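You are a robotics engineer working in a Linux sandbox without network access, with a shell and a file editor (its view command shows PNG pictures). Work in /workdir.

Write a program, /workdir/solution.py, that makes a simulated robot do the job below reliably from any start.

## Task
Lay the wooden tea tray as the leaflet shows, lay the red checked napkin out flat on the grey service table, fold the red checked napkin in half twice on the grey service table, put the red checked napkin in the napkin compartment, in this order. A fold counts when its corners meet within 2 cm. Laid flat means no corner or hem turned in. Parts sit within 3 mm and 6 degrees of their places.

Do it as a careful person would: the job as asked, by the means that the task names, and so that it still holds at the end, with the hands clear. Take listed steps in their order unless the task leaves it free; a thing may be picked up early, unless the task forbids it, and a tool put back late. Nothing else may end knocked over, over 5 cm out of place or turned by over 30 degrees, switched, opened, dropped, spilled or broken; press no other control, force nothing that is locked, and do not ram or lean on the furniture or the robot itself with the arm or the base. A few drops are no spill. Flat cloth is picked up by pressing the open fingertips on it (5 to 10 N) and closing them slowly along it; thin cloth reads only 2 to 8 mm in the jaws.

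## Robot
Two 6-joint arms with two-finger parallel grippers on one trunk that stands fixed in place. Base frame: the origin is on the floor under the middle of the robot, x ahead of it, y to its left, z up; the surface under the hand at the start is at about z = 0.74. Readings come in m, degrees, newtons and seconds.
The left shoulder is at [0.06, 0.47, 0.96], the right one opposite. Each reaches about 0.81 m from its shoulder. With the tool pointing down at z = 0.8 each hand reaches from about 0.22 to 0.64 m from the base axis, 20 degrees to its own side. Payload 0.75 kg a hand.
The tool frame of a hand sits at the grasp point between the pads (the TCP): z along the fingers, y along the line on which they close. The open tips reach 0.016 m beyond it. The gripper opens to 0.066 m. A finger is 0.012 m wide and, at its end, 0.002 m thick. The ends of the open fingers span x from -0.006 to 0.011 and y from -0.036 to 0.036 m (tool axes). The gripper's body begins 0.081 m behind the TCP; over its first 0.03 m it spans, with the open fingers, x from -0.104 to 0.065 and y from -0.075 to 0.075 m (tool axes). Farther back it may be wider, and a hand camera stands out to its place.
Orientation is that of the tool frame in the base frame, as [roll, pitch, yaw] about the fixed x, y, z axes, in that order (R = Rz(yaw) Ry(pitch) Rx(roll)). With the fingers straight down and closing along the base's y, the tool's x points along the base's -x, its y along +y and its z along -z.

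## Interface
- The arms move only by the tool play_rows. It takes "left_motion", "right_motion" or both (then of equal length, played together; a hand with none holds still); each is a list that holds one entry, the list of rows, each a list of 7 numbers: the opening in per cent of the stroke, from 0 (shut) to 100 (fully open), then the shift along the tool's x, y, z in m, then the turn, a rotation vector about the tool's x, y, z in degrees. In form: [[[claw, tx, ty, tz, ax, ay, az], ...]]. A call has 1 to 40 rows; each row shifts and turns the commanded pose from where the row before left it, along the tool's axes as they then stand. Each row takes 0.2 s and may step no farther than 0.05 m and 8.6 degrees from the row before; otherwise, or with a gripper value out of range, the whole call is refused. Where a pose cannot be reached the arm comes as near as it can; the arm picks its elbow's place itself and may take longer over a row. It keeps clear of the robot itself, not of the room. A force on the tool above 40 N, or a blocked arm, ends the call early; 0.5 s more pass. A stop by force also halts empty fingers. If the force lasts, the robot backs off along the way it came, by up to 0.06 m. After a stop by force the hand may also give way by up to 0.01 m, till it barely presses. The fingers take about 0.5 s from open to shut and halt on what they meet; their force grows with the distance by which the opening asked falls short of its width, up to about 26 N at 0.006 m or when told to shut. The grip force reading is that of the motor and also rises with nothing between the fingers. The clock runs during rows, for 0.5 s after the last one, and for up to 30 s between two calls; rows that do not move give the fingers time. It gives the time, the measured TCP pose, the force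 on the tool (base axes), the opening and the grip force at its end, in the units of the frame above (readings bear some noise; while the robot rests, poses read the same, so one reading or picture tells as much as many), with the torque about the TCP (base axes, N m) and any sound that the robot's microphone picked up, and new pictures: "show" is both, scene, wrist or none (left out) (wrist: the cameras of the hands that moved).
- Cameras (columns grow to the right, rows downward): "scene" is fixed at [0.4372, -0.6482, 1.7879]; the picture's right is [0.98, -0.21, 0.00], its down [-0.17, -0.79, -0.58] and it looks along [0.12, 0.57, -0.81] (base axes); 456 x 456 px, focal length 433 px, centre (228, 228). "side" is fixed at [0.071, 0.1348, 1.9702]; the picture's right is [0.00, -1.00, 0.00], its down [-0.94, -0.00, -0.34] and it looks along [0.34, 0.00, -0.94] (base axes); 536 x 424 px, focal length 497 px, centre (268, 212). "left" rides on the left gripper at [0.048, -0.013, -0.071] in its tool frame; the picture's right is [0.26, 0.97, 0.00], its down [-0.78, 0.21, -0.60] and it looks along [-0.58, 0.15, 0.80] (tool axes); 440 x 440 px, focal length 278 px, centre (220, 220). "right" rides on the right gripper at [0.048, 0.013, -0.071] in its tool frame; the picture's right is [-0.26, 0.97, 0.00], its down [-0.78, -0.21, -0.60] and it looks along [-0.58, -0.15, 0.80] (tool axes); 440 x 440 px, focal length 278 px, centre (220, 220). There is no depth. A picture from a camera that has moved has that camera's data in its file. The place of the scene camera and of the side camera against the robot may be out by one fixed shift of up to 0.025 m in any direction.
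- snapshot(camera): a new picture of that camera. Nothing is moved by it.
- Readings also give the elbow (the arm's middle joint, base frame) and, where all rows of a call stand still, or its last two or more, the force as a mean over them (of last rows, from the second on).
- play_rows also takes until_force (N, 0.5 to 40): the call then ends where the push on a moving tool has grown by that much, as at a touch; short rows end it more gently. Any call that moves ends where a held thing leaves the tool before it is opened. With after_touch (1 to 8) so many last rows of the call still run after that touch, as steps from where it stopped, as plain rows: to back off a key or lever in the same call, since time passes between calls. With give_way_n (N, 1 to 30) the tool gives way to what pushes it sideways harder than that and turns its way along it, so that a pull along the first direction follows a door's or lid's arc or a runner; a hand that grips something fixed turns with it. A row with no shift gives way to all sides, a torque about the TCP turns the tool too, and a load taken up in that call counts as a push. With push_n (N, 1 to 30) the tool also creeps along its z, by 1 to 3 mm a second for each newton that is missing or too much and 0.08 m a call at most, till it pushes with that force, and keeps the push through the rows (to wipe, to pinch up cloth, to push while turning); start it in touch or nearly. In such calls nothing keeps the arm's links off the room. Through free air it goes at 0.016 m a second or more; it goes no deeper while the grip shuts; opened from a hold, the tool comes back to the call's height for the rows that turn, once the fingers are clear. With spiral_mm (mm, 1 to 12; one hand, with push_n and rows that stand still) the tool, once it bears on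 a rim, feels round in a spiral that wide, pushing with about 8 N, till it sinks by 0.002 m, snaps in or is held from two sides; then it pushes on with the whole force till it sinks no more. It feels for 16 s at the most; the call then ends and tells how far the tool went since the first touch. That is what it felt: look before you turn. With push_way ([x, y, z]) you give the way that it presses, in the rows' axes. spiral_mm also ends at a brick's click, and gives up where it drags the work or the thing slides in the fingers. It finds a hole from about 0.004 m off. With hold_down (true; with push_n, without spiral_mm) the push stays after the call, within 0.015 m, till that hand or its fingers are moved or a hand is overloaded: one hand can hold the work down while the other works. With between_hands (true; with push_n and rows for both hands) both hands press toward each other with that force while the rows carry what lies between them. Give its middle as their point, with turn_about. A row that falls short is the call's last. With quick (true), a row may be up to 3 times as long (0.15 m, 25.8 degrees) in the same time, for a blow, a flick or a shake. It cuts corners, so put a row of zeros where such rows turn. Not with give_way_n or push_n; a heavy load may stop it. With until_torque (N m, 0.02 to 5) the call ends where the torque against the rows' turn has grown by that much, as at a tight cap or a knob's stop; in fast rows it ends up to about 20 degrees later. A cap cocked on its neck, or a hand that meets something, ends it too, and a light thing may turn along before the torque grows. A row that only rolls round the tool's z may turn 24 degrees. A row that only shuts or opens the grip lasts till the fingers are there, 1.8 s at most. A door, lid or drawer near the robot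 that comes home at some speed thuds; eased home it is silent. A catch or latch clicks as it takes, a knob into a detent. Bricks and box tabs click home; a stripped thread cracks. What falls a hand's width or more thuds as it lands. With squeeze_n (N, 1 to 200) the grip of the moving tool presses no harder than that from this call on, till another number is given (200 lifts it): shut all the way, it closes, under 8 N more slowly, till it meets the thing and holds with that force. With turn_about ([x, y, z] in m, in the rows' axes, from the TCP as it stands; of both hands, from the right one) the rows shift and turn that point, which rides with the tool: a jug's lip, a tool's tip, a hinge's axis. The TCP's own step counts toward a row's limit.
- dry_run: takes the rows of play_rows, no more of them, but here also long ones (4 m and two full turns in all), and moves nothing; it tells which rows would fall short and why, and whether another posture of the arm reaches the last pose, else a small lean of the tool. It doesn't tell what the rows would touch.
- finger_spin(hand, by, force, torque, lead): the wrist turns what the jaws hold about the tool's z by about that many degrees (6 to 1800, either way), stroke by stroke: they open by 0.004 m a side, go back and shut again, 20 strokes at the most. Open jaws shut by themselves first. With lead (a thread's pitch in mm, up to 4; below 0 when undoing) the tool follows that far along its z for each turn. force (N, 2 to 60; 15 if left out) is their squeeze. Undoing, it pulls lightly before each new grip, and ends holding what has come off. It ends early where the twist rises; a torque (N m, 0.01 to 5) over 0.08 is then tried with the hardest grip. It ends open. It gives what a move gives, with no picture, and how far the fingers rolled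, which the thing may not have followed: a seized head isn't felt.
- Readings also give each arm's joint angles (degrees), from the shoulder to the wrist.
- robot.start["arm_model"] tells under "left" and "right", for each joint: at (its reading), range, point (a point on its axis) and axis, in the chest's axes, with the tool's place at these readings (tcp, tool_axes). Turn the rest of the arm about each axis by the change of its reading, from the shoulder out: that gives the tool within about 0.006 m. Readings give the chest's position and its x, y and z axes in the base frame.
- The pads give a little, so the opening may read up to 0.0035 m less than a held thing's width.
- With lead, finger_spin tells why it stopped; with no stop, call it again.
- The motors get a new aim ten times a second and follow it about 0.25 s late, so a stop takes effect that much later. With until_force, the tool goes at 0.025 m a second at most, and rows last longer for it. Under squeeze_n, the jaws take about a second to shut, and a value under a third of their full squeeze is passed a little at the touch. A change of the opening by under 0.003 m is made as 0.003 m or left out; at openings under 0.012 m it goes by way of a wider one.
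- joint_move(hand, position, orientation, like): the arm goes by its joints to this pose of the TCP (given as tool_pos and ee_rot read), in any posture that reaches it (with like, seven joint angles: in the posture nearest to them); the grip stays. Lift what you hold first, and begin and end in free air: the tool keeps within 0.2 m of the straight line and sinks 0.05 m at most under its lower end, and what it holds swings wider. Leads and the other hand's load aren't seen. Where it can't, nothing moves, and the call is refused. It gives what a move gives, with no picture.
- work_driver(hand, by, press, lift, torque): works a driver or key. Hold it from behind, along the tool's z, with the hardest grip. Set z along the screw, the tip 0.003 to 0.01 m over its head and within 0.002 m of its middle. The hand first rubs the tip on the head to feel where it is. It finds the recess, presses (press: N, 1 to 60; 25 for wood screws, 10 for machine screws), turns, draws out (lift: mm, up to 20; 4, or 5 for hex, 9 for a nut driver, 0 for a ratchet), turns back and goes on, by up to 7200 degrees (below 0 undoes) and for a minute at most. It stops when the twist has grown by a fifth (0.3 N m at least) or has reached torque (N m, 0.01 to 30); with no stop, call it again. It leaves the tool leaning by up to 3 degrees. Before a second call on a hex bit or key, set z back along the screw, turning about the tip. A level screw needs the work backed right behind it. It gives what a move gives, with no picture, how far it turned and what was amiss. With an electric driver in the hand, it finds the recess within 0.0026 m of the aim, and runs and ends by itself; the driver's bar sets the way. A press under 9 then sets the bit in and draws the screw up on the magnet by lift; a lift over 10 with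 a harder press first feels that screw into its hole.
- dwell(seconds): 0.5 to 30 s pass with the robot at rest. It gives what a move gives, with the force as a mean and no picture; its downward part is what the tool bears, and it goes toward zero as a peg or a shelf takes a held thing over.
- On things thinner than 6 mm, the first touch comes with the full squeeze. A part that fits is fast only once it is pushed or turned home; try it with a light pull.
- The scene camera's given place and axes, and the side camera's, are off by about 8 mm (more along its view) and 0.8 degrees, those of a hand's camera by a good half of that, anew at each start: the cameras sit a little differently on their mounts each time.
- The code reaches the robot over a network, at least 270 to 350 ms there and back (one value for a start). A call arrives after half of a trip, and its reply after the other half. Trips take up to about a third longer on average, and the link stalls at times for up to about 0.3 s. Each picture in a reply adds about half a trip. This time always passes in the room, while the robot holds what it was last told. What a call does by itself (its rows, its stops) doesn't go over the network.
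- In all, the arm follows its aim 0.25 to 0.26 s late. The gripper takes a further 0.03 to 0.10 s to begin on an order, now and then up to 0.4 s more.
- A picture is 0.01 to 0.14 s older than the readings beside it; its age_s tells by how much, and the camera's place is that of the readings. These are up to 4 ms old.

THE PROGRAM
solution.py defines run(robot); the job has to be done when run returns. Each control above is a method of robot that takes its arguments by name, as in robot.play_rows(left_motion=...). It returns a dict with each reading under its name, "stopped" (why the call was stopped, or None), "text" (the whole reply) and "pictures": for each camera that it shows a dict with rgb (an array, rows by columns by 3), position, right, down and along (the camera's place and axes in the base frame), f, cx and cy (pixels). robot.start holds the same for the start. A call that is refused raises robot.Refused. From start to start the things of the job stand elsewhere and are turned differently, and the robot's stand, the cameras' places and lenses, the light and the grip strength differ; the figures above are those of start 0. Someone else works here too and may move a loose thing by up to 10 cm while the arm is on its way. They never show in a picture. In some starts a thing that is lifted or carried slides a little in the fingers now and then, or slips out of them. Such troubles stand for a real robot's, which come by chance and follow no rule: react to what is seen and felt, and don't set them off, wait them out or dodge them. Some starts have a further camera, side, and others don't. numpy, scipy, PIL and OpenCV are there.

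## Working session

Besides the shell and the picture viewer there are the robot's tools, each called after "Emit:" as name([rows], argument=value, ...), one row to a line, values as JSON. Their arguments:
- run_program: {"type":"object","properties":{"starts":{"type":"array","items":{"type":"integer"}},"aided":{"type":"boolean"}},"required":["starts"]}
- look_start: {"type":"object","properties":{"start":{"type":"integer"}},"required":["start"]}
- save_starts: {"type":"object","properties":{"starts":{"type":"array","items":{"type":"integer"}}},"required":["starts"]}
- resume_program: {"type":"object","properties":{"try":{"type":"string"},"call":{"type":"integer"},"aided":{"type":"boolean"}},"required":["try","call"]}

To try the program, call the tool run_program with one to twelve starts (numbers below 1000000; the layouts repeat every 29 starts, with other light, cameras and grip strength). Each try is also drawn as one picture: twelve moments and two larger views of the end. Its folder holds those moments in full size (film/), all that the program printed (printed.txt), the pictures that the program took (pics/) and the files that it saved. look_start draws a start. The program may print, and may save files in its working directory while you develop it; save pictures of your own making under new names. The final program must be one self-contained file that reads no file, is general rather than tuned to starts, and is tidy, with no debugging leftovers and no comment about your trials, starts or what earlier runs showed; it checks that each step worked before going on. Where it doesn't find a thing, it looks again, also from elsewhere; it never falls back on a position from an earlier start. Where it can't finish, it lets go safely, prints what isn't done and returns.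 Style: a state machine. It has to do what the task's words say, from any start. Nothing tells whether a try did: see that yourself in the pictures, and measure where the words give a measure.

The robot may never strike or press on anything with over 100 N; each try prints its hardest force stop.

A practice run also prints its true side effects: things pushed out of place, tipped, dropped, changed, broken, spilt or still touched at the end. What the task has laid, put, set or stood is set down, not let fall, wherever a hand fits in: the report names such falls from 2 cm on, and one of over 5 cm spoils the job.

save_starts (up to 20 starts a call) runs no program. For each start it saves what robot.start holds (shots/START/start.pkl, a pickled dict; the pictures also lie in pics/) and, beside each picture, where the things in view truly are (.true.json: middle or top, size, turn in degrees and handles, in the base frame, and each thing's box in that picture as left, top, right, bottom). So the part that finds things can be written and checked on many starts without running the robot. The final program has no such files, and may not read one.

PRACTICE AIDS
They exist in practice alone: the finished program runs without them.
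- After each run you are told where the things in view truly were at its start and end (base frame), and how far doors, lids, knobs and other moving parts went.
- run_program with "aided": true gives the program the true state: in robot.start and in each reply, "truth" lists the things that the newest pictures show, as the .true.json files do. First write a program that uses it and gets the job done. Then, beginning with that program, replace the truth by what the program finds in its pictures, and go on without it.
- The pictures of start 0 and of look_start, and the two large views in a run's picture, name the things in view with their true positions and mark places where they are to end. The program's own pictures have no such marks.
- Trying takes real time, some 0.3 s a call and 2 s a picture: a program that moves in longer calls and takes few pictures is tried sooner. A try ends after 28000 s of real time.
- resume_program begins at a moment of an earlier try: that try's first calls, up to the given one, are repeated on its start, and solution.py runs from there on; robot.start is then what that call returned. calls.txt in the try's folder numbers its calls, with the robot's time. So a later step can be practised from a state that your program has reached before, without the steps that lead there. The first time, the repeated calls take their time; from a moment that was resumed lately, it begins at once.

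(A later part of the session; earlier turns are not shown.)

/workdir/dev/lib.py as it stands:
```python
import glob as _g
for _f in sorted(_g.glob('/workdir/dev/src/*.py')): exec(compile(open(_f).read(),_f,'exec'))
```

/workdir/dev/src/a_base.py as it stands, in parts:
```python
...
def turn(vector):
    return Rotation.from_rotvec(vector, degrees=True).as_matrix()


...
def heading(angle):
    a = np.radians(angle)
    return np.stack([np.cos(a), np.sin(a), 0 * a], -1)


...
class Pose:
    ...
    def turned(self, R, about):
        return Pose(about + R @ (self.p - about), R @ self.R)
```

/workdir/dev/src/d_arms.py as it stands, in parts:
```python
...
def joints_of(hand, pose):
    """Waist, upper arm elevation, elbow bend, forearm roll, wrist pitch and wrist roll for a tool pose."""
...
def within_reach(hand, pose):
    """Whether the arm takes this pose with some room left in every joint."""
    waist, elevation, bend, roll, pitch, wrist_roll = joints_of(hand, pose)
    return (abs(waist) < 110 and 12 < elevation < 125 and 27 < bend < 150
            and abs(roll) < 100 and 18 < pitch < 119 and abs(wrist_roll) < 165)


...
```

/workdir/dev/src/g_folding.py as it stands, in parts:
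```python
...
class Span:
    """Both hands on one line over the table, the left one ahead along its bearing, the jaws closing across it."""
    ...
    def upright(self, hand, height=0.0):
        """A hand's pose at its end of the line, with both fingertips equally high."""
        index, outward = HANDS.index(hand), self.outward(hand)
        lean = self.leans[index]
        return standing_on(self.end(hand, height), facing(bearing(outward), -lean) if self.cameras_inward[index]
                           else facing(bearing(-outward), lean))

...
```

```bash
cd /workdir; cat dev/src/b_edges.py dev/src/c_fingers.py dev/src/e_tray.py dev/src/f_napkin.py
```

```text
# ---------------------------------------------------------------- pictures and edge models

LIGHT, GREEN, WARM = 0, 1, 2


class View:
    """A picture with the pose of its camera (x right, y down, z along the view)."""

    def __init__(self, picture, camera=None):
        axes = np.stack([picture[k] for k in ("right", "down", "along")], 1)
        self.camera = camera or Pose(np.array(picture["position"], float), axes)
        self.picture, self.rgb = picture, picture["rgb"]
        self.f = picture["f"]
        self.centre = np.array([picture["cx"], picture["cy"]]) - 0.5
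        self.clear = np.ones(self.rgb.shape[:2], np.float32)
        r, g, b = np.moveaxis(cv2.GaussianBlur(self.rgb.astype(np.float32), (0, 0), 0.7), 2, 0)
        total = r + g + b
        scale = max(float(np.percentile(total, 70)), 60.0)
        self.channels = [total / scale, 3 * (g - r) / scale, 3 * (r - b) / scale]

    def project(self, points):
        local = (np.asarray(points) - self.camera.p) @ self.camera.R
        return self.centre + self.f * local[..., :2] / np.maximum(local[..., 2:], 1e-3)

    def on_plane(self, pixels, z):
        flat = (np.asarray(pixels, float) - self.centre) / self.f
        rays = np.concatenate([flat, np.ones_like(flat[..., :1])], -1) @ self.camera.R.T
        return self.camera.p + rays * (z - self.camera.p[2]) / np.minimum(rays[..., 2:], -1e-3)

    def sees(self, points):
        return sample(self.clear, self.project(points)) > 0.99


def sample(image, pixels, outside=0.0):
    """Bilinear values of an image at an array of pixel positions."""
    where = [pixels[..., 1], pixels[..., 0]]
    return ndimage.map_coordinates(image, where, order=1, cval=outside)


@dataclass
class Outline:
    """Points on a thing's edges; a channel rises (sign 1), falls (-1) or does either (0) along `across`."""
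    points: np.ndarray
    along: np.ndarray
    across: np.ndarray
    sign: np.ndarray
    channel: np.ndarray

    def __add__(self, other):
        return Outline(*(np.concatenate(pair) for pair in zip(vars(self).values(), vars(other).values())))

    def __getitem__(self, chosen):
        return Outline(*(values[chosen] for values in vars(self).values()))


def ring(radius, z, sign, channel=LIGHT, centre=(0.0, 0.0), count=60):
    angles = np.arange(count) * 360.0 / count
    return Outline(at_height(centre, z) + radius * heading(angles), heading(angles + 90), heading(angles),
                   np.full(count, sign), np.full(count, channel))


def segment(start, end, across, sign, channel=LIGHT, count=20):
    start, end = np.array(start, float), np.array(end, float)
    points = start + (np.arange(count)[:, None] + 0.5) / count * (end - start)
    return Outline(points, np.tile(unit(end - start), (count, 1)), np.tile(np.array(across, float), (count, 1)),
                   np.full(count, sign), np.full(count, channel))


def edge_profiles(view, outline, pose, reach):
    """How strongly the picture changes at half-pixel steps across each projected outline point."""
    pixels = view.project(pose(outline.points))
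    tangent = unit(view.project(pose(outline.points + 1e-4 * outline.along)) - pixels)
    normal = tangent[:, ::-1] * [1, -1]
    outward = view.project(pose(outline.points + 1e-4 * outline.across)) - pixels
    normal *= np.where(np.sum(normal * outward, 1) < 0, -1, 1)[:, None]
    steps = np.arange(-reach - 1.5, reach + 1.51, 0.5)
    grid = pixels[:, None] + steps[:, None] * normal[:, None]
    values = np.zeros(grid.shape[:2])
    for channel in np.unique(outline.channel):
        rows = outline.channel == channel
        for side in (-1, 0, 1):
            values[rows] += sample(view.channels[channel], grid[rows] + side * tangent[rows, None]) / 3
    slope = values[:, 4:] - values[:, :-4]
    slope = np.where(outline.sign[:, None] == 0, np.abs(slope), slope * outline.sign[:, None])
    clear = ndimage.minimum_filter1d(sample(view.clear, grid), 7, axis=1)[:, 2:-2] > 0.99
    return pixels, normal, steps[2:-2], slope * clear, clear[:, clear.shape[1] // 2]


def nearest_edges(view, outline, pose, reach):
    """For each outline point: the edge found near it, its normal, its strength, and whether it is in view."""
    pixels, normal, steps, slope, visible = edge_profiles(view, outline, pose, reach)
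    inner = slope[:, 1:-1]
    peaks = (inner >= slope[:, :-2]) & (inner > slope[:, 2:])
    appeal = peaks * np.sqrt(np.maximum(inner, 0)) * np.exp(-0.5 * (steps[1:-1] / (0.7 * reach)) ** 2)
    rows, best = np.arange(len(pixels)), np.argmax(appeal, 1) + 1
    before, peak, after = (slope[rows, best + k] for k in (-1, 0, 1))
    offset = steps[best] + 0.25 * np.clip((before - after) / np.minimum(before - 2 * peak + after, -1e-9), -1, 1)
    strength = np.where(appeal.max(1) > 0, peak, 0.0)
    return pixels + offset[:, None] * normal, normal, strength, visible


@dataclass
class Fit:
    """A fitted pose, the shares of the outline that were confirmed and in view, and the confirming edges."""
    pose: Pose
    support: float
    seen: float
    points: np.ndarray
    edges: np.ndarray
    normal: np.ndarray


def fit_outline(view, shape, start, spread, reaches, prior=None):
    """Moves and turns a model until its outline lies on the picture's edges.

    shape(pose) gives the outline; spread holds the prior's widths (three shifts, three turns).
    """
    prior, pose = prior or start, start
    spread = np.maximum(np.array(spread, float), 1e-7)
    probe = np.array([1e-4] * 3 + [0.05] * 3)

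    def varied(base, change):
        return Pose(base.p + change[:3], turn(change[3:]) @ base.R)

    for reach in reaches:
        outline = shape(pose)
        edges, normal, strength, visible = nearest_edges(view, outline, pose, reach)
        trust = np.clip(strength / 0.08, 0, 1) ** 2

        def misses(candidate):
            return np.sum((view.project(candidate(outline.points)) - edges) * normal, 1)

        now = misses(pose)
        slopes = np.stack([(misses(varied(pose, d)) - now) / d.sum() for d in np.diag(probe)], 1) * spread
        drift = np.r_[pose.p - prior.p, turn_vector(pose.R @ prior.R.T)] / spread
        change = np.zeros(6)
        for width in np.geomspace(reach, max(0.15 * reach, 0.45), 5):
            weight = trust / (1 + ((now + slopes @ change) / width) ** 2) ** 2
            normal_matrix = (slopes.T * weight) @ slopes + np.eye(6)
            change = -np.linalg.solve(normal_matrix, (slopes.T * weight) @ now + drift)
        pose = varied(pose, change * spread)
    hits = (np.abs(misses(pose)) < 0.9) & (strength > 0.035) & visible
    return Fit(pose, hits.sum() / max(visible.sum(), 1), visible.mean(), outline.points[hits], edges[hits], normal[hits])


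# ---------------------------------------------------------------- the hand as its camera sees it

FULL_OPENING = 0.066
TIP = np.array([0.003, 0.0, 0.015])     # middle between the finger ends, in the tool frame


def finger_outline(opening):
    """The straight silhouette edges near both finger ends, in the tool frame."""
    parts = []
    for side in (1, -1):
        def at(x, y, z):
            return x, side * (opening / 2 + y), z
        parts += [segment(at(0.0085, 0.0025, 0.014), at(0.0146, 0.0155, -0.016), (1, 0, 0), 1, count=20),
                  segment(at(-0.00185, 0.0001, 0.014), at(-0.01615, 0.004, -0.026), (0, -side, 0), 1, count=24),
                  segment(at(0.007, 0.0, 0.0151), at(-0.001, 0.0, 0.01495), (0, -side, 0), 1, count=8)]
    return sum(parts[1:], parts[0])


def hide_fingers(view, tool, opening):
    """Marks the parts of a hand camera's picture that the fingers cover."""
    mask = np.zeros(view.clear.shape, np.uint8)
    tip = [(0.0083, 0.0, 0.015), (0.0083, 0.0022, 0.015), (-0.0016, 0.0, 0.015), (-0.0016, 0.0022, 0.015)]
    shank = [(0.0185, 0.024, -0.035), (0.0185, 0.0, -0.035), (-0.025, 0.0065, -0.051), (-0.025, 0.03, -0.051)]
    root = [(0.0185, 0.0, -0.029), (0.0185, 0.06, -0.029), (0.02, 0.0, -0.06), (-0.03, 0.008, -0.075),
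            (-0.03, 0.06, -0.075), (0.02, 0.06, -0.06)]
    for side in (1, -1):
        for corners in (tip + shank, root):
            points = (np.array(corners) + [0, opening / 2, 0]) * [1, side, 1]
            hull = cv2.convexHull(np.round(view.project(tool(points))).astype(np.int32))
            cv2.fillConvexPoly(mask, hull, 1)
    view.clear = 1 - cv2.dilate(mask, np.ones((5, 5), np.uint8)).astype(np.float32)


def locate_camera(picture, given_mount, opening):
    """The true place of a hand camera in the tool frame, from where it sees the fingers."""
    view, outline, still = View(picture, given_mount), finger_outline(opening), Pose(np.zeros(3))
    smooth = cv2.GaussianBlur(view.channels[LIGHT], (0, 0), 1.5)
    normal = edge_profiles(view, outline, still, 1)[1]
    shifts = np.stack(np.meshgrid(*[np.arange(-0.012, 0.0121, 0.001)] * 3), -1).reshape(-1, 1, 3)
    pixels = view.project(outline.points + shifts)
    rise = np.clip(sample(smooth, pixels + normal) - sample(smooth, pixels - normal), -0.1, 0.1).sum(1)
    fit = fit_outline(view, lambda _: outline, Pose(shifts[np.argmax(rise), 0]),
                      [0.004] * 3 + [0.4] * 3, (6, 4, 2, 2), still)
    return fit.pose.inverse() @ given_mount, fit.support


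# ---------------------------------------------------------------- the tray, and calibration on it

TRAY_HALF, TRAY_HEIGHT, TRAY_FLOOR, MAT_TOP = (0.176, 0.123), 0.026, 0.006, 0.008
LARGE_MAT, SMALL_MAT = np.array([0.103, -0.036, MAT_TOP]), np.array([0.103, 0.074, MAT_TOP])
MAT_RADII = (0.046, 0.031)
COMPARTMENT, COMPARTMENT_HALF = np.array([-0.069, 0.0, TRAY_FLOOR]), (0.1, 0.116)


class Plan:
    """A grid on a level plane onto which pictures are laid flat; rows run along x, columns along y."""

    def __init__(self, low, high, cell, z=TABLE_Z):
        self.low, self.cell = at_height(low, z), cell
        counts = np.round((np.array(high[:2]) - low[:2]) / cell).astype(int)
        self.points = self.at(np.moveaxis(np.indices(counts), 0, -1))

    def at(self, cells):
        cells = np.asarray(cells, float)
        return self.low + self.cell * np.concatenate([cells, 0 * cells[..., :1]], -1)

    def cells(self, points):
        return (np.asarray(points) - self.low)[..., :2] / self.cell

    def laid(self, view, image):
        return sample(image, view.project(self.points)).astype(np.float32)


def tray_outline(pose, view):
    eye = pose.inverse()(view.camera.p)
    outline = (ring(MAT_RADII[0], MAT_TOP, -1, GREEN, LARGE_MAT) + ring(MAT_RADII[1], MAT_TOP, -1, GREEN, SMALL_MAT, 40))
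    for axis in (0, 1):
        for side in (1, -1):
            out, half_side = side * np.eye(3)[axis], TRAY_HALF[1 - axis] * np.eye(3)[1 - axis]
            middle = out * TRAY_HALF[axis] + UP * (0.0 if eye @ out > TRAY_HALF[axis] else TRAY_HEIGHT)
            outline += segment(middle - half_side, middle + half_side, out, -1, WARM, 30)
    return outline


def spot_tray(view, near, span):
    """The tray's rough pose in one picture: two green discs on a wooden oblong."""
    plan = Plan(near[:2] - span - 0.22, near[:2] + span + 0.22, 0.005, TABLE_Z + MAT_TOP)
    green = plan.laid(view, np.clip(view.channels[GREEN] / 0.3, -1, 1) * view.clear)
    local = Plan(np.array([-0.22, -0.22]), np.array([0.225, 0.225]), plan.cell).points * [1, 1, 0]
    best = (-np.inf, None)
    for yaw in range(-180, 180, 5):
        points = local @ spin(yaw)
        on_mat = sum(np.linalg.norm((points - mat)[..., :2], axis=-1) < radius
                     for mat, radius in zip((LARGE_MAT, SMALL_MAT), MAT_RADII))
        beyond = np.max(np.abs(points[..., :2]) - TRAY_HALF, -1)
        pattern = 5.0 * on_mat - 1.0 * (beyond < 0) + 1.0 * (np.abs(beyond - 0.0125) < 0.0125)
        match = cv2.matchTemplate(green, pattern.astype(np.float32), cv2.TM_CCORR)
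        cell = np.unravel_index(np.argmax(match), match.shape)
        if match[cell] > best[0]:
            best = match[cell], Pose(at_height(plan.at(cell) + 0.22, TABLE_Z), spin(yaw))
    return best[1]


def fit_tray(view, start, reaches=(16, 12, 8, 6, 4, 3, 2)):
    return fit_outline(view, lambda pose: tray_outline(pose, view), start, [0.015] * 3 + [4] * 3, reaches)


def calibrate(rig, sightings, tray):
    """Finds the joint offsets of the arms, and the tray's pose, that explain all sightings of the tray."""
    usual = [[0.3, 0.1, 0.8], [0.5, 0.15, 0.8], [0.3, 0.45, 0.8], [0.5, 0.4, 0.8]]
    spread = np.array([1.0, 1.0, 1.0, 3.0, 2.0, 2.0, 0.006, 0.006, 0.006])

    def applied(x):
        for hand, values in zip(HANDS, x[3:].reshape(2, 9) * spread):
            rig[hand].offsets, rig[hand].shift = values[:6], values[6:]
        return Pose(tray.p + [0.01 * x[0], 0.01 * x[1], 0], spin(x[2]) @ tray.R)

    def misses(x):
        pose, found = applied(x), [0.1 * x[:3], x[3:]]
        for hand, reading, view, fit in sightings:
            view.camera = rig[hand].corrected(reading) @ rig[hand].mount
            miss = np.sum((view.project(pose(fit.points)) - fit.edges) * fit.normal, 1)
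            found.append(miss * 10 / np.sqrt(len(miss)))
        for hand, side in zip(HANDS, (1, -1)):
            for point in np.array(usual) * [1, side, 1]:
                found.append((rig[hand].corrected(Pose(point, DOWN)).p - point) / 0.006)
        return np.concatenate(found)

    start = np.concatenate([np.zeros(3)] + [np.r_[rig[hand].offsets, rig[hand].shift] / spread for hand in HANDS])
    return applied(least_squares(misses, start, max_nfev=8).x)


def viewpoint(arm, target, distance, lean, roll, lowest=TABLE_Z + 0.15):
    """A tool pose that puts a point just above the middle of the hand's picture, leaning no more than it has to."""
    ray = arm.mount.R @ unit(np.array([0.0, -0.2, 1.0]))
    for tried in range(lean, 70, 3):
        axes = hand_axes(arm.hand, target, tried, roll)
        pose = Pose(target - axes @ (arm.mount.p + distance * ray), axes)
        pose = pose.raised(max(lowest - pose.p[2], 0.0))
        if within_reach(arm.hand, pose):
            return pose
    return None


# ---------------------------------------------------------------- seeing the napkin

NAPKIN_SIDE = 0.322


def disc(radius):
    size = 2 * int(round(radius)) + 1
    return cv2.getStructuringElement(cv2.MORPH_ELLIPSE, (size, size))


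def largest_patch(mask):
    labels, count = ndimage.label(mask)
    if count == 0:
        return mask.astype(bool)
    return labels == 1 + np.argmax(np.bincount(labels.ravel())[1:])


def red_and_pale(view, plan, clear):
    """Two maps over a plan, each 1 at its threshold: the napkin's red checks, and its pale stripes and hem."""
    smooth = np.log(cv2.GaussianBlur(view.rgb.astype(np.float32), (0, 0), 0.8) + 4)
    pixels = view.project(plan.points)
    colour = np.dstack([sample(smooth[..., k], pixels) for k in range(3)])
    r, g, b = np.moveaxis(colour, 2, 0)
    rough = ((r - g) - 1.5 * np.maximum(g - b, 0) > 0.3) & clear
    gap = plan.cell * ndimage.distance_transform_edt(~(rough | ((r - b > 0.35) & clear)))
    around = (gap > 0.015) & (gap < 0.05) & clear
    table = np.median(colour[around], 0) if around.any() else np.full(3, np.median(g))
    r, g, b = np.moveaxis(colour - table, 2, 0)
    return ((r - g) - 2 * np.maximum(g - b, 0)) / 0.35, (r + (r - g) - 2 * np.maximum(g - b - 0.1, 0)) / 0.35


class Cloth:
    """The napkin's footprint on a level plane round a point, put together from one or more pictures."""

    def __init__(self, views, near, span=0.36, z=TABLE_Z + 0.001):
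        self.plan = plan = Plan(near[:2] - span, near[:2] + span, 0.0015, z)
        weight, red, pale = 1e-6, 0.0, 0.0
        for view in views:
            sight, clear = plan.points - view.camera.p, plan.laid(view, view.clear) > 0.99
            share = clear * (-sight[..., 2] / np.sum(sight ** 2, -1) ** 1.5) ** 2
            maps = np.clip(red_and_pale(view, plan, clear), -1, 2)
            weight, red, pale = weight + share, red + share * maps[0], pale + share * maps[1]
        self.seen, self.red, self.pale = weight > 1e-3, red / weight, pale / weight
        checks = cv2.morphologyEx((self.red > 1).astype(np.uint8), cv2.MORPH_OPEN, disc(1))
        core = largest_patch(cv2.morphologyEx(checks, cv2.MORPH_CLOSE, disc(7)))
        border = (ndimage.distance_transform_edt(~core) < 0.02 / plan.cell) & (self.pale > 1)
        whole = cv2.morphologyEx((core | border).astype(np.uint8), cv2.MORPH_CLOSE, disc(2))
        self.mask = ndimage.binary_fill_holes(largest_patch(cv2.morphologyEx(whole, cv2.MORPH_OPEN, disc(2))))
        self.area = self.mask.sum() * plan.cell ** 2
        if self.area < 0.001:
            raise Trouble("the napkin is not in sight")
        contour = max(cv2.findContours(self.mask.astype(np.uint8), cv2.RETR_EXTERNAL, cv2.CHAIN_APPROX_NONE)[0], key=len)
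        self.rim = plan.at(contour[:, 0, ::-1])
        self.centre = plan.points[self.mask].mean(0)
        self.yaw = wrap(cv2.minAreaRect(self.rim[:, :2].astype(np.float32))[2], 90)
        self.corners = np.array([self.corner(self.yaw + diagonal) for diagonal in (45, 135, 225, 315)])

    def corner(self, diagonal):
        """Where the two stretches of the rim meet that run up to its farthest point along a bearing."""
        tip = self.rim[np.argmax(self.rim @ heading(diagonal))]
        away = self.rim - tip
        distance, side = np.linalg.norm(away, axis=1), away @ heading(diagonal + 90)
        normals, offsets = [], []
        for sign in (1, -1):
            points = self.rim[(distance > 0.008) & (distance < 0.05) & (sign * side > 0), :2]
            if len(points) < 5:
                return tip
            normal = np.linalg.svd(points - points.mean(0), full_matrices=False)[2][1]
            normals.append(normal)
            offsets.append(normal @ points.mean(0))
        crossing = at_height(np.linalg.lstsq(np.array(normals), np.array(offsets), rcond=None)[0], tip[2])
        return crossing if norm(crossing - tip) < 0.01 else tip

    def edge(self, start, way, breadth=0.025):
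        """How far the cloth reaches from a point along a direction, and how wide a red strip runs along it there.

        The strip is the lower of two layers, showing beyond the pale hem of the upper one.
        """
        steps = np.arange(-0.08, 0.4, 0.0005)
        across = np.linspace(-breadth, breadth, 21)[:, None, None] * np.cross(UP, way)
        cells = self.plan.cells(start + steps[:, None] * way + across)[..., ::-1]
        inside = sample(self.mask.astype(np.float32), cells) > 0.5
        lines, last = np.arange(len(cells)), np.max(np.arange(len(steps)) * inside, 1)
        beyond = cells[lines, np.minimum(last + 10, len(steps) - 1)]
        lines = lines[(last > 50) & (sample(self.seen.astype(np.float32), beyond) > 0.99)]
        if len(lines) < 4:
            raise Trouble("an edge of the napkin is hidden")
        inward = np.median(sample(self.red, cells[lines[:, None], last[lines, None] - np.arange(6, 50)]), 0)
        hem = inward < 0.6 * np.maximum.accumulate(np.maximum(inward, 1.5))
        return float(np.median(steps[last[lines]])), 0.0005 * (6 + np.argmax(np.r_[hem, True]))
```

```bash
cd /workdir; cat dev/common.py dev/mock.py dev/show.py dev/zoom.py dev/phases.py dev/resid.py; cat runs/011_start8/solution.py | tail -45
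```

```text
import pickle, json, glob, os, numpy as np, cv2
from PIL import Image, ImageDraw
def load(s):
    return pickle.load(open(f'/workdir/shots/{s}/start.pkl','rb'))
def truth(s):
    d={}
    for f in glob.glob(f'/workdir/shots/{s}/pics/*.true.json'):
        for t in json.load(open(f))['things']: d[t['name']]=t
    return d
def sheet(ims, cols, path, labels=None, scale=1):
    ims=[np.asarray(i) for i in ims]
    ims=[np.dstack([i]*3) if i.ndim==2 else i for i in ims]
    if scale!=1: ims=[cv2.resize(i,None,fx=scale,fy=scale,interpolation=cv2.INTER_CUBIC if scale>1 else cv2.INTER_AREA) for i in ims]
    h=max(i.shape[0] for i in ims); w=max(i.shape[1] for i in ims)
    rows=(len(ims)+cols-1)//cols
    S=np.zeros((rows*h,cols*w,3),np.uint8)
    for k,i in enumerate(ims):
        r,c=divmod(k,cols); S[r*h:r*h+i.shape[0],c*w:c*w+i.shape[1]]=i
        if labels: cv2.putText(S,str(labels[k]),(c*w+4,r*h+16),0,0.55,(255,255,0),1,cv2.LINE_AA)
    Image.fromarray(S).save(path)
def proj(p,X):
    d=np.asarray(X,float)-p['position']; z=d@p['along']
    return np.stack([p['cx']+p['f']*(d@p['right'])/z,p['cy']+p['f']*(d@p['down'])/z],-1)
def back(p,uv,z):
    uv=np.asarray(uv,float)
    d=np.asarray(p['along'])+((uv[...,0:1]-p['cx'])*p['right']+(uv[...,1:2]-p['cy'])*p['down'])/p['f']
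    return p['position']+d*((z-p['position'][2])/d[...,2:3])
def circ(c,r,z,n=64):
    a=np.linspace(0,2*np.pi,n,endpoint=False); return np.stack([c[0]+r*np.cos(a),c[1]+r*np.sin(a),np.full(n,z)],1)
def crop(im,c,h,k,gain=1.0):
    M=np.array([[k,0,(h-c[0])*k],[0,k,(h-c[1])*k]],float)
    o=cv2.warpAffine(im,M,(int(2*h*k),int(2*h*k)),flags=cv2.INTER_CUBIC)
    return np.clip(o*gain,0,255).astype(np.uint8),(lambda uv:(np.asarray(uv)-c+h)*k)
def dots(im,uv,col=(255,255,0),r=1):
    for u in np.asarray(uv).reshape(-1,2):
        if np.all(np.abs(u)<1e4): cv2.circle(im,(int(round(u[0]*16)),int(round(u[1]*16))),r*16,col,-1,cv2.LINE_AA,4)
def ortho(p,x0,x1,y0,y1,z,res=0.001):
    """rows: x falling, columns: y falling (as the robot sees it)"""
    X,Y=np.meshgrid(np.arange(x1,x0,-res),np.arange(y1,y0,-res),indexing='ij')
    uv=proj(p,np.stack([X,Y,np.full_like(X,z)],-1)).astype(np.float32)
    return cv2.remap(p['rgb'],uv[...,0]-0.5,uv[...,1]-0.5,cv2.INTER_CUBIC)
def readlog(path):
    path=sorted(glob.glob(path if path.startswith('/') else '/workdir/runs/'+path))[-1]
    L=pickle.load(open(path+'/log.pkl','rb'))
    for e in L:
        for p in e['pictures'].values(): p['rgb']=cv2.imdecode(p.pop('png'),1)
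    return L
np.set_printoptions(precision=4,suppress=True,linewidth=200)
from scipy.spatial.transform import Rotation as _Rot
def views(L,lib,h):
    """calibrated views of a log: [(entry, View, tool)]"""
    Pose,View=lib['Pose'],lib['View']
    tool=lambda e:Pose(np.array(e[h+'_tool_pos']),_Rot.from_euler('xyz',e[h+'_ee_rot'],degrees=True).as_matrix())
    es=[e for e in L if h in e['pictures']]
    best=None
    for e in [e for e in es if e[h+'_grip_width']>.0655][:4]:
        m=tool(e).inverse()@View(e['pictures'][h]).camera; m.R=_Rot.from_matrix(m.R).as_matrix()
        r=lib['locate_camera'](e['pictures'][h],m,0.066)
        if best is None or r[1]>best[1]: best=r
    out=[]
    for e in es:
        v=View(e['pictures'][h],tool(e)@best[0]); lib['hide_fingers'](v,tool(e),e[h+'_grip_width']); out.append((e,v,tool(e)))
    return out
def truths(L):
    T={}
    for e in L:
        for t in e.get('truth',[]): T[t['name']]=t
        e['T']=dict(T)
    for e in L: e['T']={**T,**e['T']}
def draw(v,pts,k=1,gain=1.3,c=None,h=220,mask=False):
    im=v.rgb.copy()
    if mask: im[...,2]=np.where(v.clear<.5,np.maximum(im[...,2],90),im[...,2])
    im,T=crop(im,np.array([220,220]) if c is None else c,h,k,gain)
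    for P,col in zip(pts,[(255,255,0),(0,255,255),(255,0,255),(0,255,0)]*5): dots(im,T(v.project(P)),col)
    return im
def scatter(x,y,c=None,w=260,h=220,title=''):
    im=np.full((h,w,3),255,np.uint8); x=np.asarray(x,float); y=np.asarray(y,float); c=np.zeros(len(x),int) if c is None else np.asarray(c,int)
    x0,x1,y0,y1=x.min(),x.max(),y.min(),y.max(); U=lambda a:10+(a-x0)/(x1-x0+1e-12)*(w-20); V=lambda b:h-16-(b-y0)/(y1-y0+1e-12)*(h-36)
    cv2.line(im,(0,int(V(0))),(w,int(V(0))),(200,200,200)); cv2.line(im,(int(np.clip(U(0),-9,w+9)),0),(int(np.clip(U(0),-9,w+9)),h),(200,200,200))
    for a,b,k in zip(x,y,c): cv2.circle(im,(int(U(a)),int(V(b))),1,[(220,0,0),(0,0,220),(0,160,0),(200,0,200),(0,0,0)][k%5],-1)
    cv2.putText(im,'%s y %.3g..%.3g'%(title,y0,y1),(2,12),0,.4,(0,0,0)); cv2.putText(im,'x %.3g..%.3g'%(x0,x1),(2,h-3),0,.4,(0,0,0)); cv2.rectangle(im,(0,0),(w-1,h-1),(0,0,0))
    return im
def rig_of(L,lib):
    class R_: pass
    r=R_(); r.start=L[0]
    if 'left' not in L[0]['pictures'] or 'right' not in L[0]['pictures']:
        r.start=dict(L[0],pictures={h:next(e for e in L if h in e['pictures'])['pictures'][h] for h in('left','right')})
    rig=lib['Rig'](r); ns=[e['notes'] for e in L if 'cal' in e.get('notes',{})]
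    if ns:
        for h in ('left','right'): a=rig[h]; a.offsets,a.shift,p,R=ns[-1]['cal'][h]; a.mount=lib['Pose'](p,R)
        rig.tray=lib['Pose'](*ns[-1]['tray'])
    return rig
"""Smoke test: perfect arms, start pictures only."""
import sys, runpy, os, copy
from common import *
from scipy.spatial.transform import Rotation as Rot
class Refused(Exception): pass
class Mock:
    Refused=Refused
    def __init__(s,k):
        k%=29; s.start=load(k); s.start["truth"]=list(truth(k).values()); s.s=dict(s.start); s.n=0
        s.cam={h:None for h in('left','right')}
    def reply(s,cams):
        r={k:v for k,v in s.s.items() if k!='arm_model'}; r['pictures']={c:s.start['pictures'][c] for c in cams}; r['text']='time'; s.n+=1
        assert s.n<3000
        return r
    def play_rows(s,left_motion=None,right_motion=None,show='none',**kw):
        import json; json.dumps([left_motion,right_motion,kw]); moved=[]
        if left_motion and right_motion: assert len(left_motion[0])==len(right_motion[0])
        for h,m in(('left',left_motion),('right',right_motion)):
            if not m: continue
            moved.append(h); assert 1<=len(m[0])<=40,len(m[0])
            p=np.array(s.s[h+'_tool_pos']); R=Rot.from_euler('xyz',s.s[h+'_ee_rot'],degrees=True)
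            for r in m[0]:
                assert 0<=r[0]<=100 and np.linalg.norm(r[1:4])<=0.05 and np.linalg.norm(r[4:])<=8.6,r
                p=p+R.apply(r[1:4]); R=R*Rot.from_rotvec(r[4:],degrees=True)
            s.s[h+'_tool_pos']=list(p); s.s[h+'_ee_rot']=list(R.as_euler('xyz',degrees=True)); s.s[h+'_grip_width']=max(r[0]*0.00066,0.002)
        s.s['time']+=0.2*len(m[0] if m else left_motion[0])+0.8
        return s.reply({'none':[],'wrist':moved,'both':moved+['scene'],'scene':['scene']}[show])
    def snapshot(s,camera): return s.reply([camera])
    def dwell(s,seconds): return s.reply([])
    def joint_move(s,hand,position,orientation,like=None):
        s.s[hand+'_tool_pos']=list(position); s.s[hand+'_ee_rot']=list(orientation); return s.reply([])
os.makedirs('/tmp/mock',exist_ok=True); os.chdir('/tmp/mock')
m=Mock(int(sys.argv[1]) if len(sys.argv)>1 else 0); runpy.run_path('/workdir/solution.py')['run'](m); print('calls',m.n,'time',m.s['time'])
"""show.py RUN cam tag1,tag2 starts... : sheet of snapshots"""
import sys
from common import *
run,cam,tags=sys.argv[1:4]; ims=[]; lab=[]; tags=tags.split(',')
for s in sys.argv[4:]:
    L=readlog(f'{run}_start{s}')
    for t in tags:
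        c=cam
        if ':' in t: c,t=t.split(':')
        k=-1
        if '#' in t: t,k=t.split('#'); k=int(k)
        es=[e for e in L if e['tag']==t and c in e['pictures']]
        if not es: ims.append(np.zeros((10,10,3),np.uint8)); lab.append(''); continue
        p=es[min(k,len(es)-1)]['pictures'][c]
        if c=='side': im=ortho(p,.17,.66,-.19,.39,.745,.0018)
        elif c=='scene':
            u=proj(p,[.42,.07,.8]); d=np.linalg.norm(p['position']-[.42,.07,.8]); h=p['f']*.27/d; im=crop(p['rgb'],u,h,150/h)[0]
        else: im=cv2.resize(p['rgb'],(300,300),interpolation=cv2.INTER_AREA)
        ims.append(np.clip(im*(110/max(im.mean(),40))**.7,0,255).astype(np.uint8)); lab.append(f'{s} {t}')
sheet(ims,len(tags) if len(tags)>2 else 4 if len(tags)==2 else 5,'/workdir/view/a.png',lab)
"""zoom.py RUN tags starts: ortho crops round the napkin from the wrist cameras"""
import sys
from common import *
from lib import *
run,tags=sys.argv[1:3]; ims=[]; lab=[]; tags=tags.split(',')
for s in sys.argv[3:]:
    L=readlog(f'{run}_start{s}'); truths(L); rig=rig_of(L,globals())
    for t in tags:
        h,t=t.split(':'); es=[e for e in L if e['tag']==t and h in e['pictures']]
        if not es: ims.append(np.zeros((9,9,3),np.uint8)); lab.append(''); continue
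        e=es[-1]; rig[h].read(e); v=rig[h].view(e['pictures'][h]); N=e['T']['red checked napkin']; C=np.array(N['own_corners']); c=np.array(N['centre'])
        P=Plan(c[:2]-.125,c[:2]+.125,.00085,c[2]-.003); im=np.dstack([P.laid(v,v.rgb[...,k].astype(np.float32)) for k in range(3)])
        im=np.clip(im*(115/im.mean())**.8,0,255).astype(np.uint8)
        for k,col in enumerate([(255,255,0),(0,255,0),(0,255,255),(80,80,255)]): dots(im,P.cells(v.on_plane(v.project(C[k]),P.low[2]))[::-1],col,3)
        ims.append(im[::-1,::-1]); lab.append(f'{s} {t}')
        if h=='left' or t=='C done': print(s,t,np.round((C-C.mean(0))*1000).astype(int).tolist())
sheet(ims,6,'/workdir/view/a.png',lab)
"""phases.py RUN tags starts: corners in the hands' frame (along right->left hand, across, down), mm"""
import sys
from common import *
from lib import *
for s in sys.argv[3:]:
    L=readlog(f'{sys.argv[1]}_start{s}'); truths(L); rig=rig_of(L,globals())
    for t in sys.argv[2].split(','):
        es=[e for e in L if e['tag']==t and 'truth' in e and any(x['name'].startswith('red') for x in e['truth'])]
        if not es: continue
        e=es[-1]
        for h in HANDS: rig[h].read(e)
        A,B=[rig[h].pose(TIP) for h in HANDS]; u=unit(level(A-B)); n=np.cross(UP,u); C=np.array(e['T']['red checked napkin']['own_corners'])
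        P=np.round(np.c_[(C-B)@u,(C-B)@n,(B-C)[:,2]]*1000).astype(int); print(s,t,'sep',round(norm(A-B)*1000),*[','.join(map(str,p)) for p in P],sep='  ')
import sys
from common import *
from lib import *
run=sys.argv[1]
def tips(rig,e):
    for h in HANDS: rig[h].read(e)
    return [rig[h].pose(TIP) for h in HANDS]
def refl(P,a,b):
    u=unit(level(b-a)); n=np.cross(UP,u); return P-2*((P-a)@n)[:,None]*n
for s in sys.argv[2:]:
    L=readlog(f'{run}_start{s}'); truths(L); rig=rig_of(L,globals()); C=lambda e:np.array(e['T']['red checked napkin']['own_corners'])
    last=lambda t:[e for e in L if e['tag']==t][-1]; out=s
    for pin,before,low,done,pairs in(('pinch','start','F1 low','F1 done',((0,3),(1,2))),('pinch2','F1 done','F2 low','F2 done',((0,1),(3,2)))):
        try: e=[e for e in L if e['tag']==pin and 'push_n' in e['kw']][0]; A,B=tips(rig,e); a,b=tips(rig,last(low)); C1=C(last(done))
        except IndexError: continue
        C0=C(last(before)); u=unit(level(A-B)); n=np.cross(UP,u); u1=unit(level(a-b)); n1=np.cross(UP,u1)
        loc=lambda P,o,u,n:np.c_[(P-o)@u,np.abs((P-o)@n)]*1000
        P0=loc(C0,B,u,n); P1=loc(C1,b,u1,n1)
        out+=f'  {pin}: pred '+str(np.round([P0[i]-P0[j] for i,j in pairs]).astype(int).tolist())+' resid '+str(np.round([P1[i]-P1[j]-P0[i]+P0[j] for i,j in pairs]).astype(int).tolist())
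        if pin=='pinch2': out+=' each '+str(np.round(P1-P0).astype(int).tolist())
    print(out)
import sys; sys.path.insert(0,'/workdir/dev')
from harness import wrap as hwrap
from xp import *
def ends(c):
    C=c.corners[np.argsort(c.corners@heading(c.yaw+90))]; return C[2:].mean(0),C[:2].mean(0)
def main(robot):
    s=X(robot); s.calib(); rig=s.rig; k=start_no()
    d,cre,width,pin={8:(8,8,.045,22),9:(8,14,.055,30),15:(8,8,.055,16),17:(13,8,.045,22),21:(13,14,.055,30),25:(13,8,.055,16),37:(13,14,.045,22),38:(19,8,.045,30),44:(19,14,.055,22),46:(19,8,.055,16),50:(30,14,.055,22),54:(30,8,.045,30)}[k]
    print('d,crease,width,pin',d,cre,width,pin)
    cl=s.see('start',(.42,.05),()); ML,MR=ends(cl); b0=bearing(ML-MR); m=(ML+MR)/2; u=heading(b0)
    A=m+u*(cl.edge(m,u)-.02); B=m-u*(cl.edge(m,-u)-.02); c0=(A+B)/2; sep=norm(A-B)
    ok=s.pinch(pair(c0,b0,sep,0,(8,8),free=False),.045,6)
    if not ok: print('no pinch'); return
    sep=norm(s.tips['left']-s.tips['right'])
    end=np.array([max(.44,s.tray.p[0]-.208+.195),.095]); way=heading(6); K=lay(end,way,96,sep,(10,20),(10,20),.23,.16)
    s.keys([pair(c0,b0,sep,.16,(12,18)),K[0]],'F1 hang',rest=1,cams=())
    s.keys(K[1:],'F1 low',rest=1,cams=()); s.let_go(K[-1],way,'F1 done'); cl=s.see('F1 done',(.40,.06))
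    C=cl.corners[np.argsort(cl.corners@heading(cl.yaw))]; M0,M1=C[:2].mean(0),C[2:].mean(0); A,B=ends(cl); b2=bearing(A-B)-90; u=heading(b2); m=(M0+M1)/2
    print('F2 axis',b2,bearing(M1-M0),'near edge',cl.edge(m,-u)-norm(M0-m),'far',cl.edge(m,u)-norm(M1-m))
    near=m-u*(cl.edge(m,-u)-(d+4)/1000); far=m+u*(cl.edge(m,u)-cre/1000); sep=norm(far-near); c=(far+near)/2
    L=next(((a,41-a) for a in(8,6,4,2) if within_reach('left',pair(c,b2,sep,0,(a,0),True,False)['left'])),(0,41)); print('leans',L)
    ok=s.pinch(pair(c,b2,sep,0,L,True,False),width,6,tag='pinch2'); s.snap('pinched2',('scene',))
    if not ok: print('no pinch2'); return
    sep=norm(s.tips['left']-s.tips['right']); way=heading(-90); box=s.tray(COMPARTMENT)
    K=lay(np.array([box[0]+.01,-.05]),way,0,sep,L,L,.22,.16,True)
    s.keys([pair(c,b2,sep,.16,L,True),K[0]],'F2 hang',rest=1)
    s.keys(K[1:],'F2 low',rest=1); s.let_go(K[-1],way,'F2 done'); cl=s.see('F2 done',(box[0]+.02,.02))
    rig.go('left',PARKED['left'])
    way=heading(cl.yaw-90); P=cl.centre+way*(cl.edge(cl.centre,way,.015)-pin/1000)
    ok=s.sweep(P,way); s.snap('pinched3',('scene',))
    if not ok: print('no pinch3'); return
    def one(p,z,b=0): return {'right':tip_pose(at_height(p,TABLE_Z+z),level_axes(b,5))}
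    c=box; Y=np.array([0,1,0])
    s.keys([one(c+.16*Y,.05),one(c+.07*Y,.05)],'C hang')
    K=[one(c-.02*Y,.035),one(c-(.088-pin/1000)*Y,.016)]; s.keys(K,'C low',rest=1)
    rig.grip(['right'],.025,2); rig.go('right',K[-1]['right'].shifted(-.008*Y).raised(.03),K[-1]['right'].raised(.12),step=.012)
    s.r.tag='C done'; rig.go('right',viewpoint(rig['right'],c,.28,0,0),opening=FULL_OPENING,rest=1,show=True); rig.go('right',PARKED['right']); s.snap('C done')
    print('done')
run=hwrap(main)
```

```bash
cd /workdir/dev; python3 phases.py 011 "F2 hang,F2 low" 8 9 15 17 21 38 44 46; python3 phases.py 012 "F2 low" 8 15 17 21 25 50 54; python3 zoom.py 011 "left:F2 done,right:C done" 8 9 15 17 21 38 | head -20
```

```text
8  F2 hang  sep  138  -8,15,149  -18,1,150  89,-75,159  109,31,159
8  F2 low  sep  141  -18,130,50  -30,116,50  77,97,50  78,169,50
9  F2 hang  sep  133  -6,15,145  10,-10,148  7,-9,152  0,8,151
9  F2 low  sep  134  -5,147,12  14,130,13  14,141,12  2,146,12
15  F2 hang  sep  144  4,7,145  14,-8,148  8,-7,153  18,7,149
15  F2 low  sep  142  8,145,14  23,125,15  22,141,14  23,143,14
17  F2 hang  sep  129  -21,20,137  -9,-14,134  3,-13,149  -17,12,138
17  F2 low  sep  128  -21,143,14  -9,106,14  7,126,14  -12,138,14
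21  F2 hang  sep  118  -16,17,153  -11,19,126  171,-81,153  66,22,153
21  F2 low  sep  116  -18,162,12  -27,118,12  188,131,12  113,203,12
38  F2 hang  sep  126  -27,9,136  -16,7,133  172,-71,161  113,17,161
38  F2 low  sep  127  -20,140,16  -13,99,16  179,157,16  150,177,16
44  F2 hang  sep  128  -4,16,151  -14,-11,136  5,-3,151  -2,16,151
44  F2 low  sep  127  -21,146,13  -9,123,13  7,139,13  -14,144,13
46  F2 hang  sep  131  -29,1,145  -23,4,128  76,-63,157  41,-4,157
46  F2 low  sep  131  -20,143,12  -30,102,12  66,110,12  84,172,12
8  F2 low  sep  139  -14,113,49  4,126,50  -10,139,50  -33,106,50
15  F2 low  sep  154  59,187,139  33,137,139  18,156,139  9,170,139
17  F2 low  sep  136  35,165,24  1,146,26  2,164,26  22,162,24
25  F2 low  sep  139  42,179,137  -8,146,137  -9,169,137  6,174,136
50  F2 low  sep  130  4,176,35  -14,157,36  -4,171,36  9,171,36
54  F2 low  sep  130  -15,148,139  -8,153,139  12,172,139  -4,146,138
8 F2 done [[-48, 11, 0], [-56, -7, 0], [48, -40, 0], [57, 37, 0]]
8 C done [[-55, -20, -13], [-54, -24, -14], [63, 31, 15], [46, 13, 13]]
9 F2 done [[-12, 7, 0], [8, -10, -1], [9, -1, 0], [-4, 5, 0]]
9 C done [[-23, -12, 0], [13, 4, 0], [11, 4, 1], [-1, 5, 0]]
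15 F2 done [[-10, 7, 0], [2, -12, -1], [3, 3, 0], [4, 4, 0]]
15 C done [[-18, -10, -1], [6, -7, -1], [6, 8, -1], [8, 8, 1]]
17 F2 done [[-13, 12, 0], [-2, -20, 0], [14, -1, 0], [0, 10, 0]]
17 C done [[-20, -6, 9], [3, -13, -4], [16, 6, -3], [2, 12, -3]]
21 F2 done [[-82, 11, 0], [-91, -34, 0], [124, -26, 0], [48, 49, 0]]
21 C done [[-82, -14, 1], [-82, -52, 3], [125, 27, 0], [39, 37, -3]]
38 F2 done [[-98, -4, 0], [-88, -40, 0], [107, 12, 0], [80, 33, 0]]
38 C done [[-90, -2, -14], [-88, -38, -14], [100, 12, 10], [77, 26, 16]]
```

View /workdir/view/a.png

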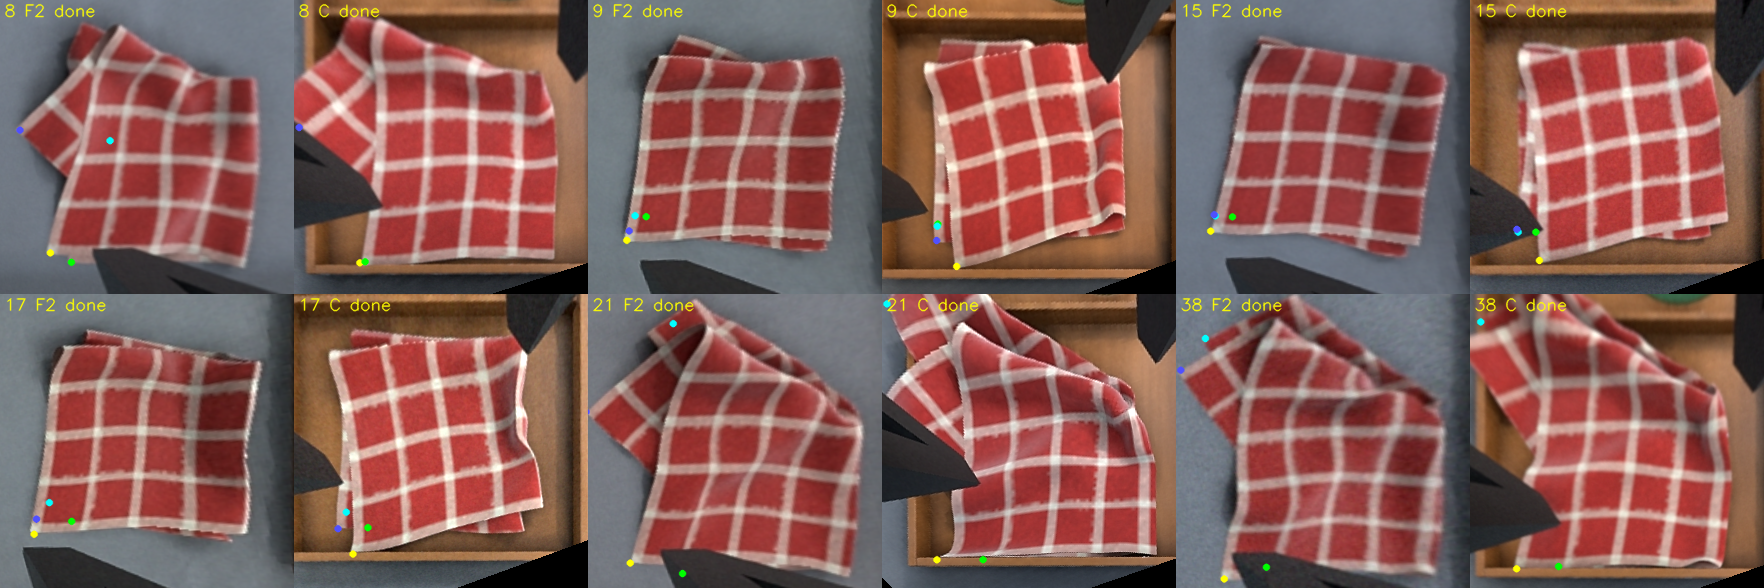

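```bash
cd /workdir/dev; cat > /tmp/r.py <<'E'
import sys; sys.path.insert(0,'/workdir/dev')
from xq import *
for b,cx,cy in((0,.38,-.05),(0,.38,.05),(90,.28,.03),(90,.33,.03),(90,.45,.03),(90,.5,.03),(45,.42,.03)):
  for z in(.012,.16):
    sp=Span(np.array([cx,cy,0]),b,.14,(8,33),(True,False)); o=[]
    for h in HANDS:
        P=sp.upright(h,z); ok=[r for r in range(-60,61,5) if within_reach(h,P.turned(turn(r*heading(b)),sp.end(h,z)))]
        o.append((h,ok[:1],ok[-1:],len(ok),np.round(joints_of(h,P))))
    print(b,cx,cy,z,*o)
E
python3 /tmp/r.py; for k in 8 9 15 17 21 25 37 38 44 46 50 54; do grep -h "^tray\|F2 axis\|edges" ../runs/012_start$k/out.txt | tr '\n' ' '; echo; done
```

```text
0 0.38 -0.05 0.012 ('left', [-60], [-35], 6, array([-51.,   1.,   2.,  -6.,  94., -51.])) ('right', [-40], [20], 13, array([ 72.,  39.,  86., -49.,  43., 108.]))
0 0.38 -0.05 0.16 ('left', [-60], [-35], 6, array([-51.,  14.,   2.,  -7., 107., -53.])) ('right', [-50], [35], 18, array([ 72.,  56.,  81., -37.,  59.,  90.]))
0 0.38 0.05 0.012 ('left', [-60], [-5], 12, array([-45.,  12.,  24.,  -6.,  84., -44.])) ('right', [-10], [30], 9, array([ 75.,  24.,  54., -39.,  57.,  96.]))
0 0.38 0.05 0.16 ('left', [-60], [-10], 11, array([-45.,  16.,   2.,  -6., 109., -47.])) ('right', [-10], [45], 12, array([ 75.,  37.,  48., -34.,  72.,  84.]))
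90 0.28 0.03 0.012 ('left', [-60], [60], 23, array([ -57.,   48.,   96.,   -7.,   36., -141.])) ('right', [0], [60], 13, array([ 55.,  46., 100.,  68.,  19., -96.]))
90 0.28 0.03 0.16 ('left', [-60], [60], 21, array([ -57.,   64.,   88.,   -5.,   59., -145.])) ('right', [-45], [60], 18, array([ 55.,  65.,  95.,  32.,  36., -57.]))
90 0.33 0.03 0.012 ('left', [-55], [50], 20, array([ -52.,   44.,   88.,   -8.,   40., -136.])) ('right', [-5], [60], 14, array([ 50.,  42.,  92.,  58.,  24., -91.]))
90 0.33 0.03 0.16 ('left', [-60], [60], 21, array([ -52.,   59.,   81.,   -6.,   62., -139.])) ('right', [-20], [60], 17, array([ 50.,  60.,  88.,  33.,  41., -61.]))
90 0.45 0.03 0.012 ('left', [-45], [20], 12, array([ -41.,   31.,   62.,   -7.,   54., -127.])) ('right', [-15], [25], 9, array([ 39.,  31.,  67.,  42.,  39., -81.]))
90 0.45 0.03 0.16 ('left', [-60], [15], 14, array([ -41.,   43.,   54.,   -6.,   74., -130.])) ('right', [-25], [30], 12, array([ 39.,  45.,  62.,  31.,  55., -65.]))
90 0.5 0.03 0.012 ('left', [-50], [10], 12, array([ -38.,   23.,   46.,   -7.,   62., -125.])) ('right', [-20], [15], 8, array([ 36.,  23.,  52.,  37.,  47., -77.]))
90 0.5 0.03 0.16 ('left', [-60], [0], 11, array([ -38.,   33.,   35.,   -6.,   83., -127.])) ('right', [-30], [10], 9, array([ 36.,  36.,  46.,  30.,  62., -64.]))
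45 0.42 0.03 0.012 ('left', [-30], [5], 8, array([-41.,  21.,  41.,  -8.,  71., -83.])) ('right', [-60], [55], 18, array([ 58.,  40.,  87., -34.,  13.,  44.]))
45 0.42 0.03 0.16 ('left', [-40], [0], 9, array([-41.,  29.,  28.,  -8.,  91., -86.])) ('right', [-60], [60], 25, array([ 58.,  56.,  82., -13.,  33.,  22.]))
  edges (8, 3) (21, 25) F2 axis 4.02884670277679 len 0.14194035268895117   edges (8, 18) (20, 22) 
  edges (9, 3) (23, 25) F2 axis 2.4836993031042 len 0.13994818953278942   edges (10, 19) (15, 18) 
  edges (9, 3) (23, 25) F2 axis 8.584221195560417 len 0.1432679111779329   edges (15, 16) (20, 3) 
  edges (14, 3) (20, 25) F2 axis 6.620003957107106 len 0.14845161259483589   edges (7, 20) (13, 14) 
  edges (18, 3) (20, 25) F2 axis 6.869024351690923 len 0.14810868765132354   edges (7, 22) (11, 12) 
  edges (11, 3) (21, 25) F2 axis 8.486602663116162 len 0.1487262222559689   edges (10, 16) (18, 25) 
  edges (10, 3) (21, 25) F2 axis 2.3785414976913195 len 0.1308923026992779   edges (7, 16) (34, 25) 
  edges (10, 3) (23, 25) F2 axis 7.232907595155767 len 0.14889167515815202   edges (3, 23) (11, 14) 
  edges (8, 3) (22, 25) F2 axis 2.340469279967916 len 0.14546892461729155   edges (9, 10) (19, 25) 
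  edges (11, 3) (21, 25) F2 axis 6.338986634599432 len 0.147187703166508   edges (8, 25) (6, 10) 
  edges (13, 3) (21, 25) F2 axis 5.846674307351096 len 0.14930251310391593   edges (7, 25) (4, 9) 
  edges (9, 3) (22, 25) F2 axis 6.677535369903081 len 0.14880020520150541   edges (4, 21) (11, 14) 
```

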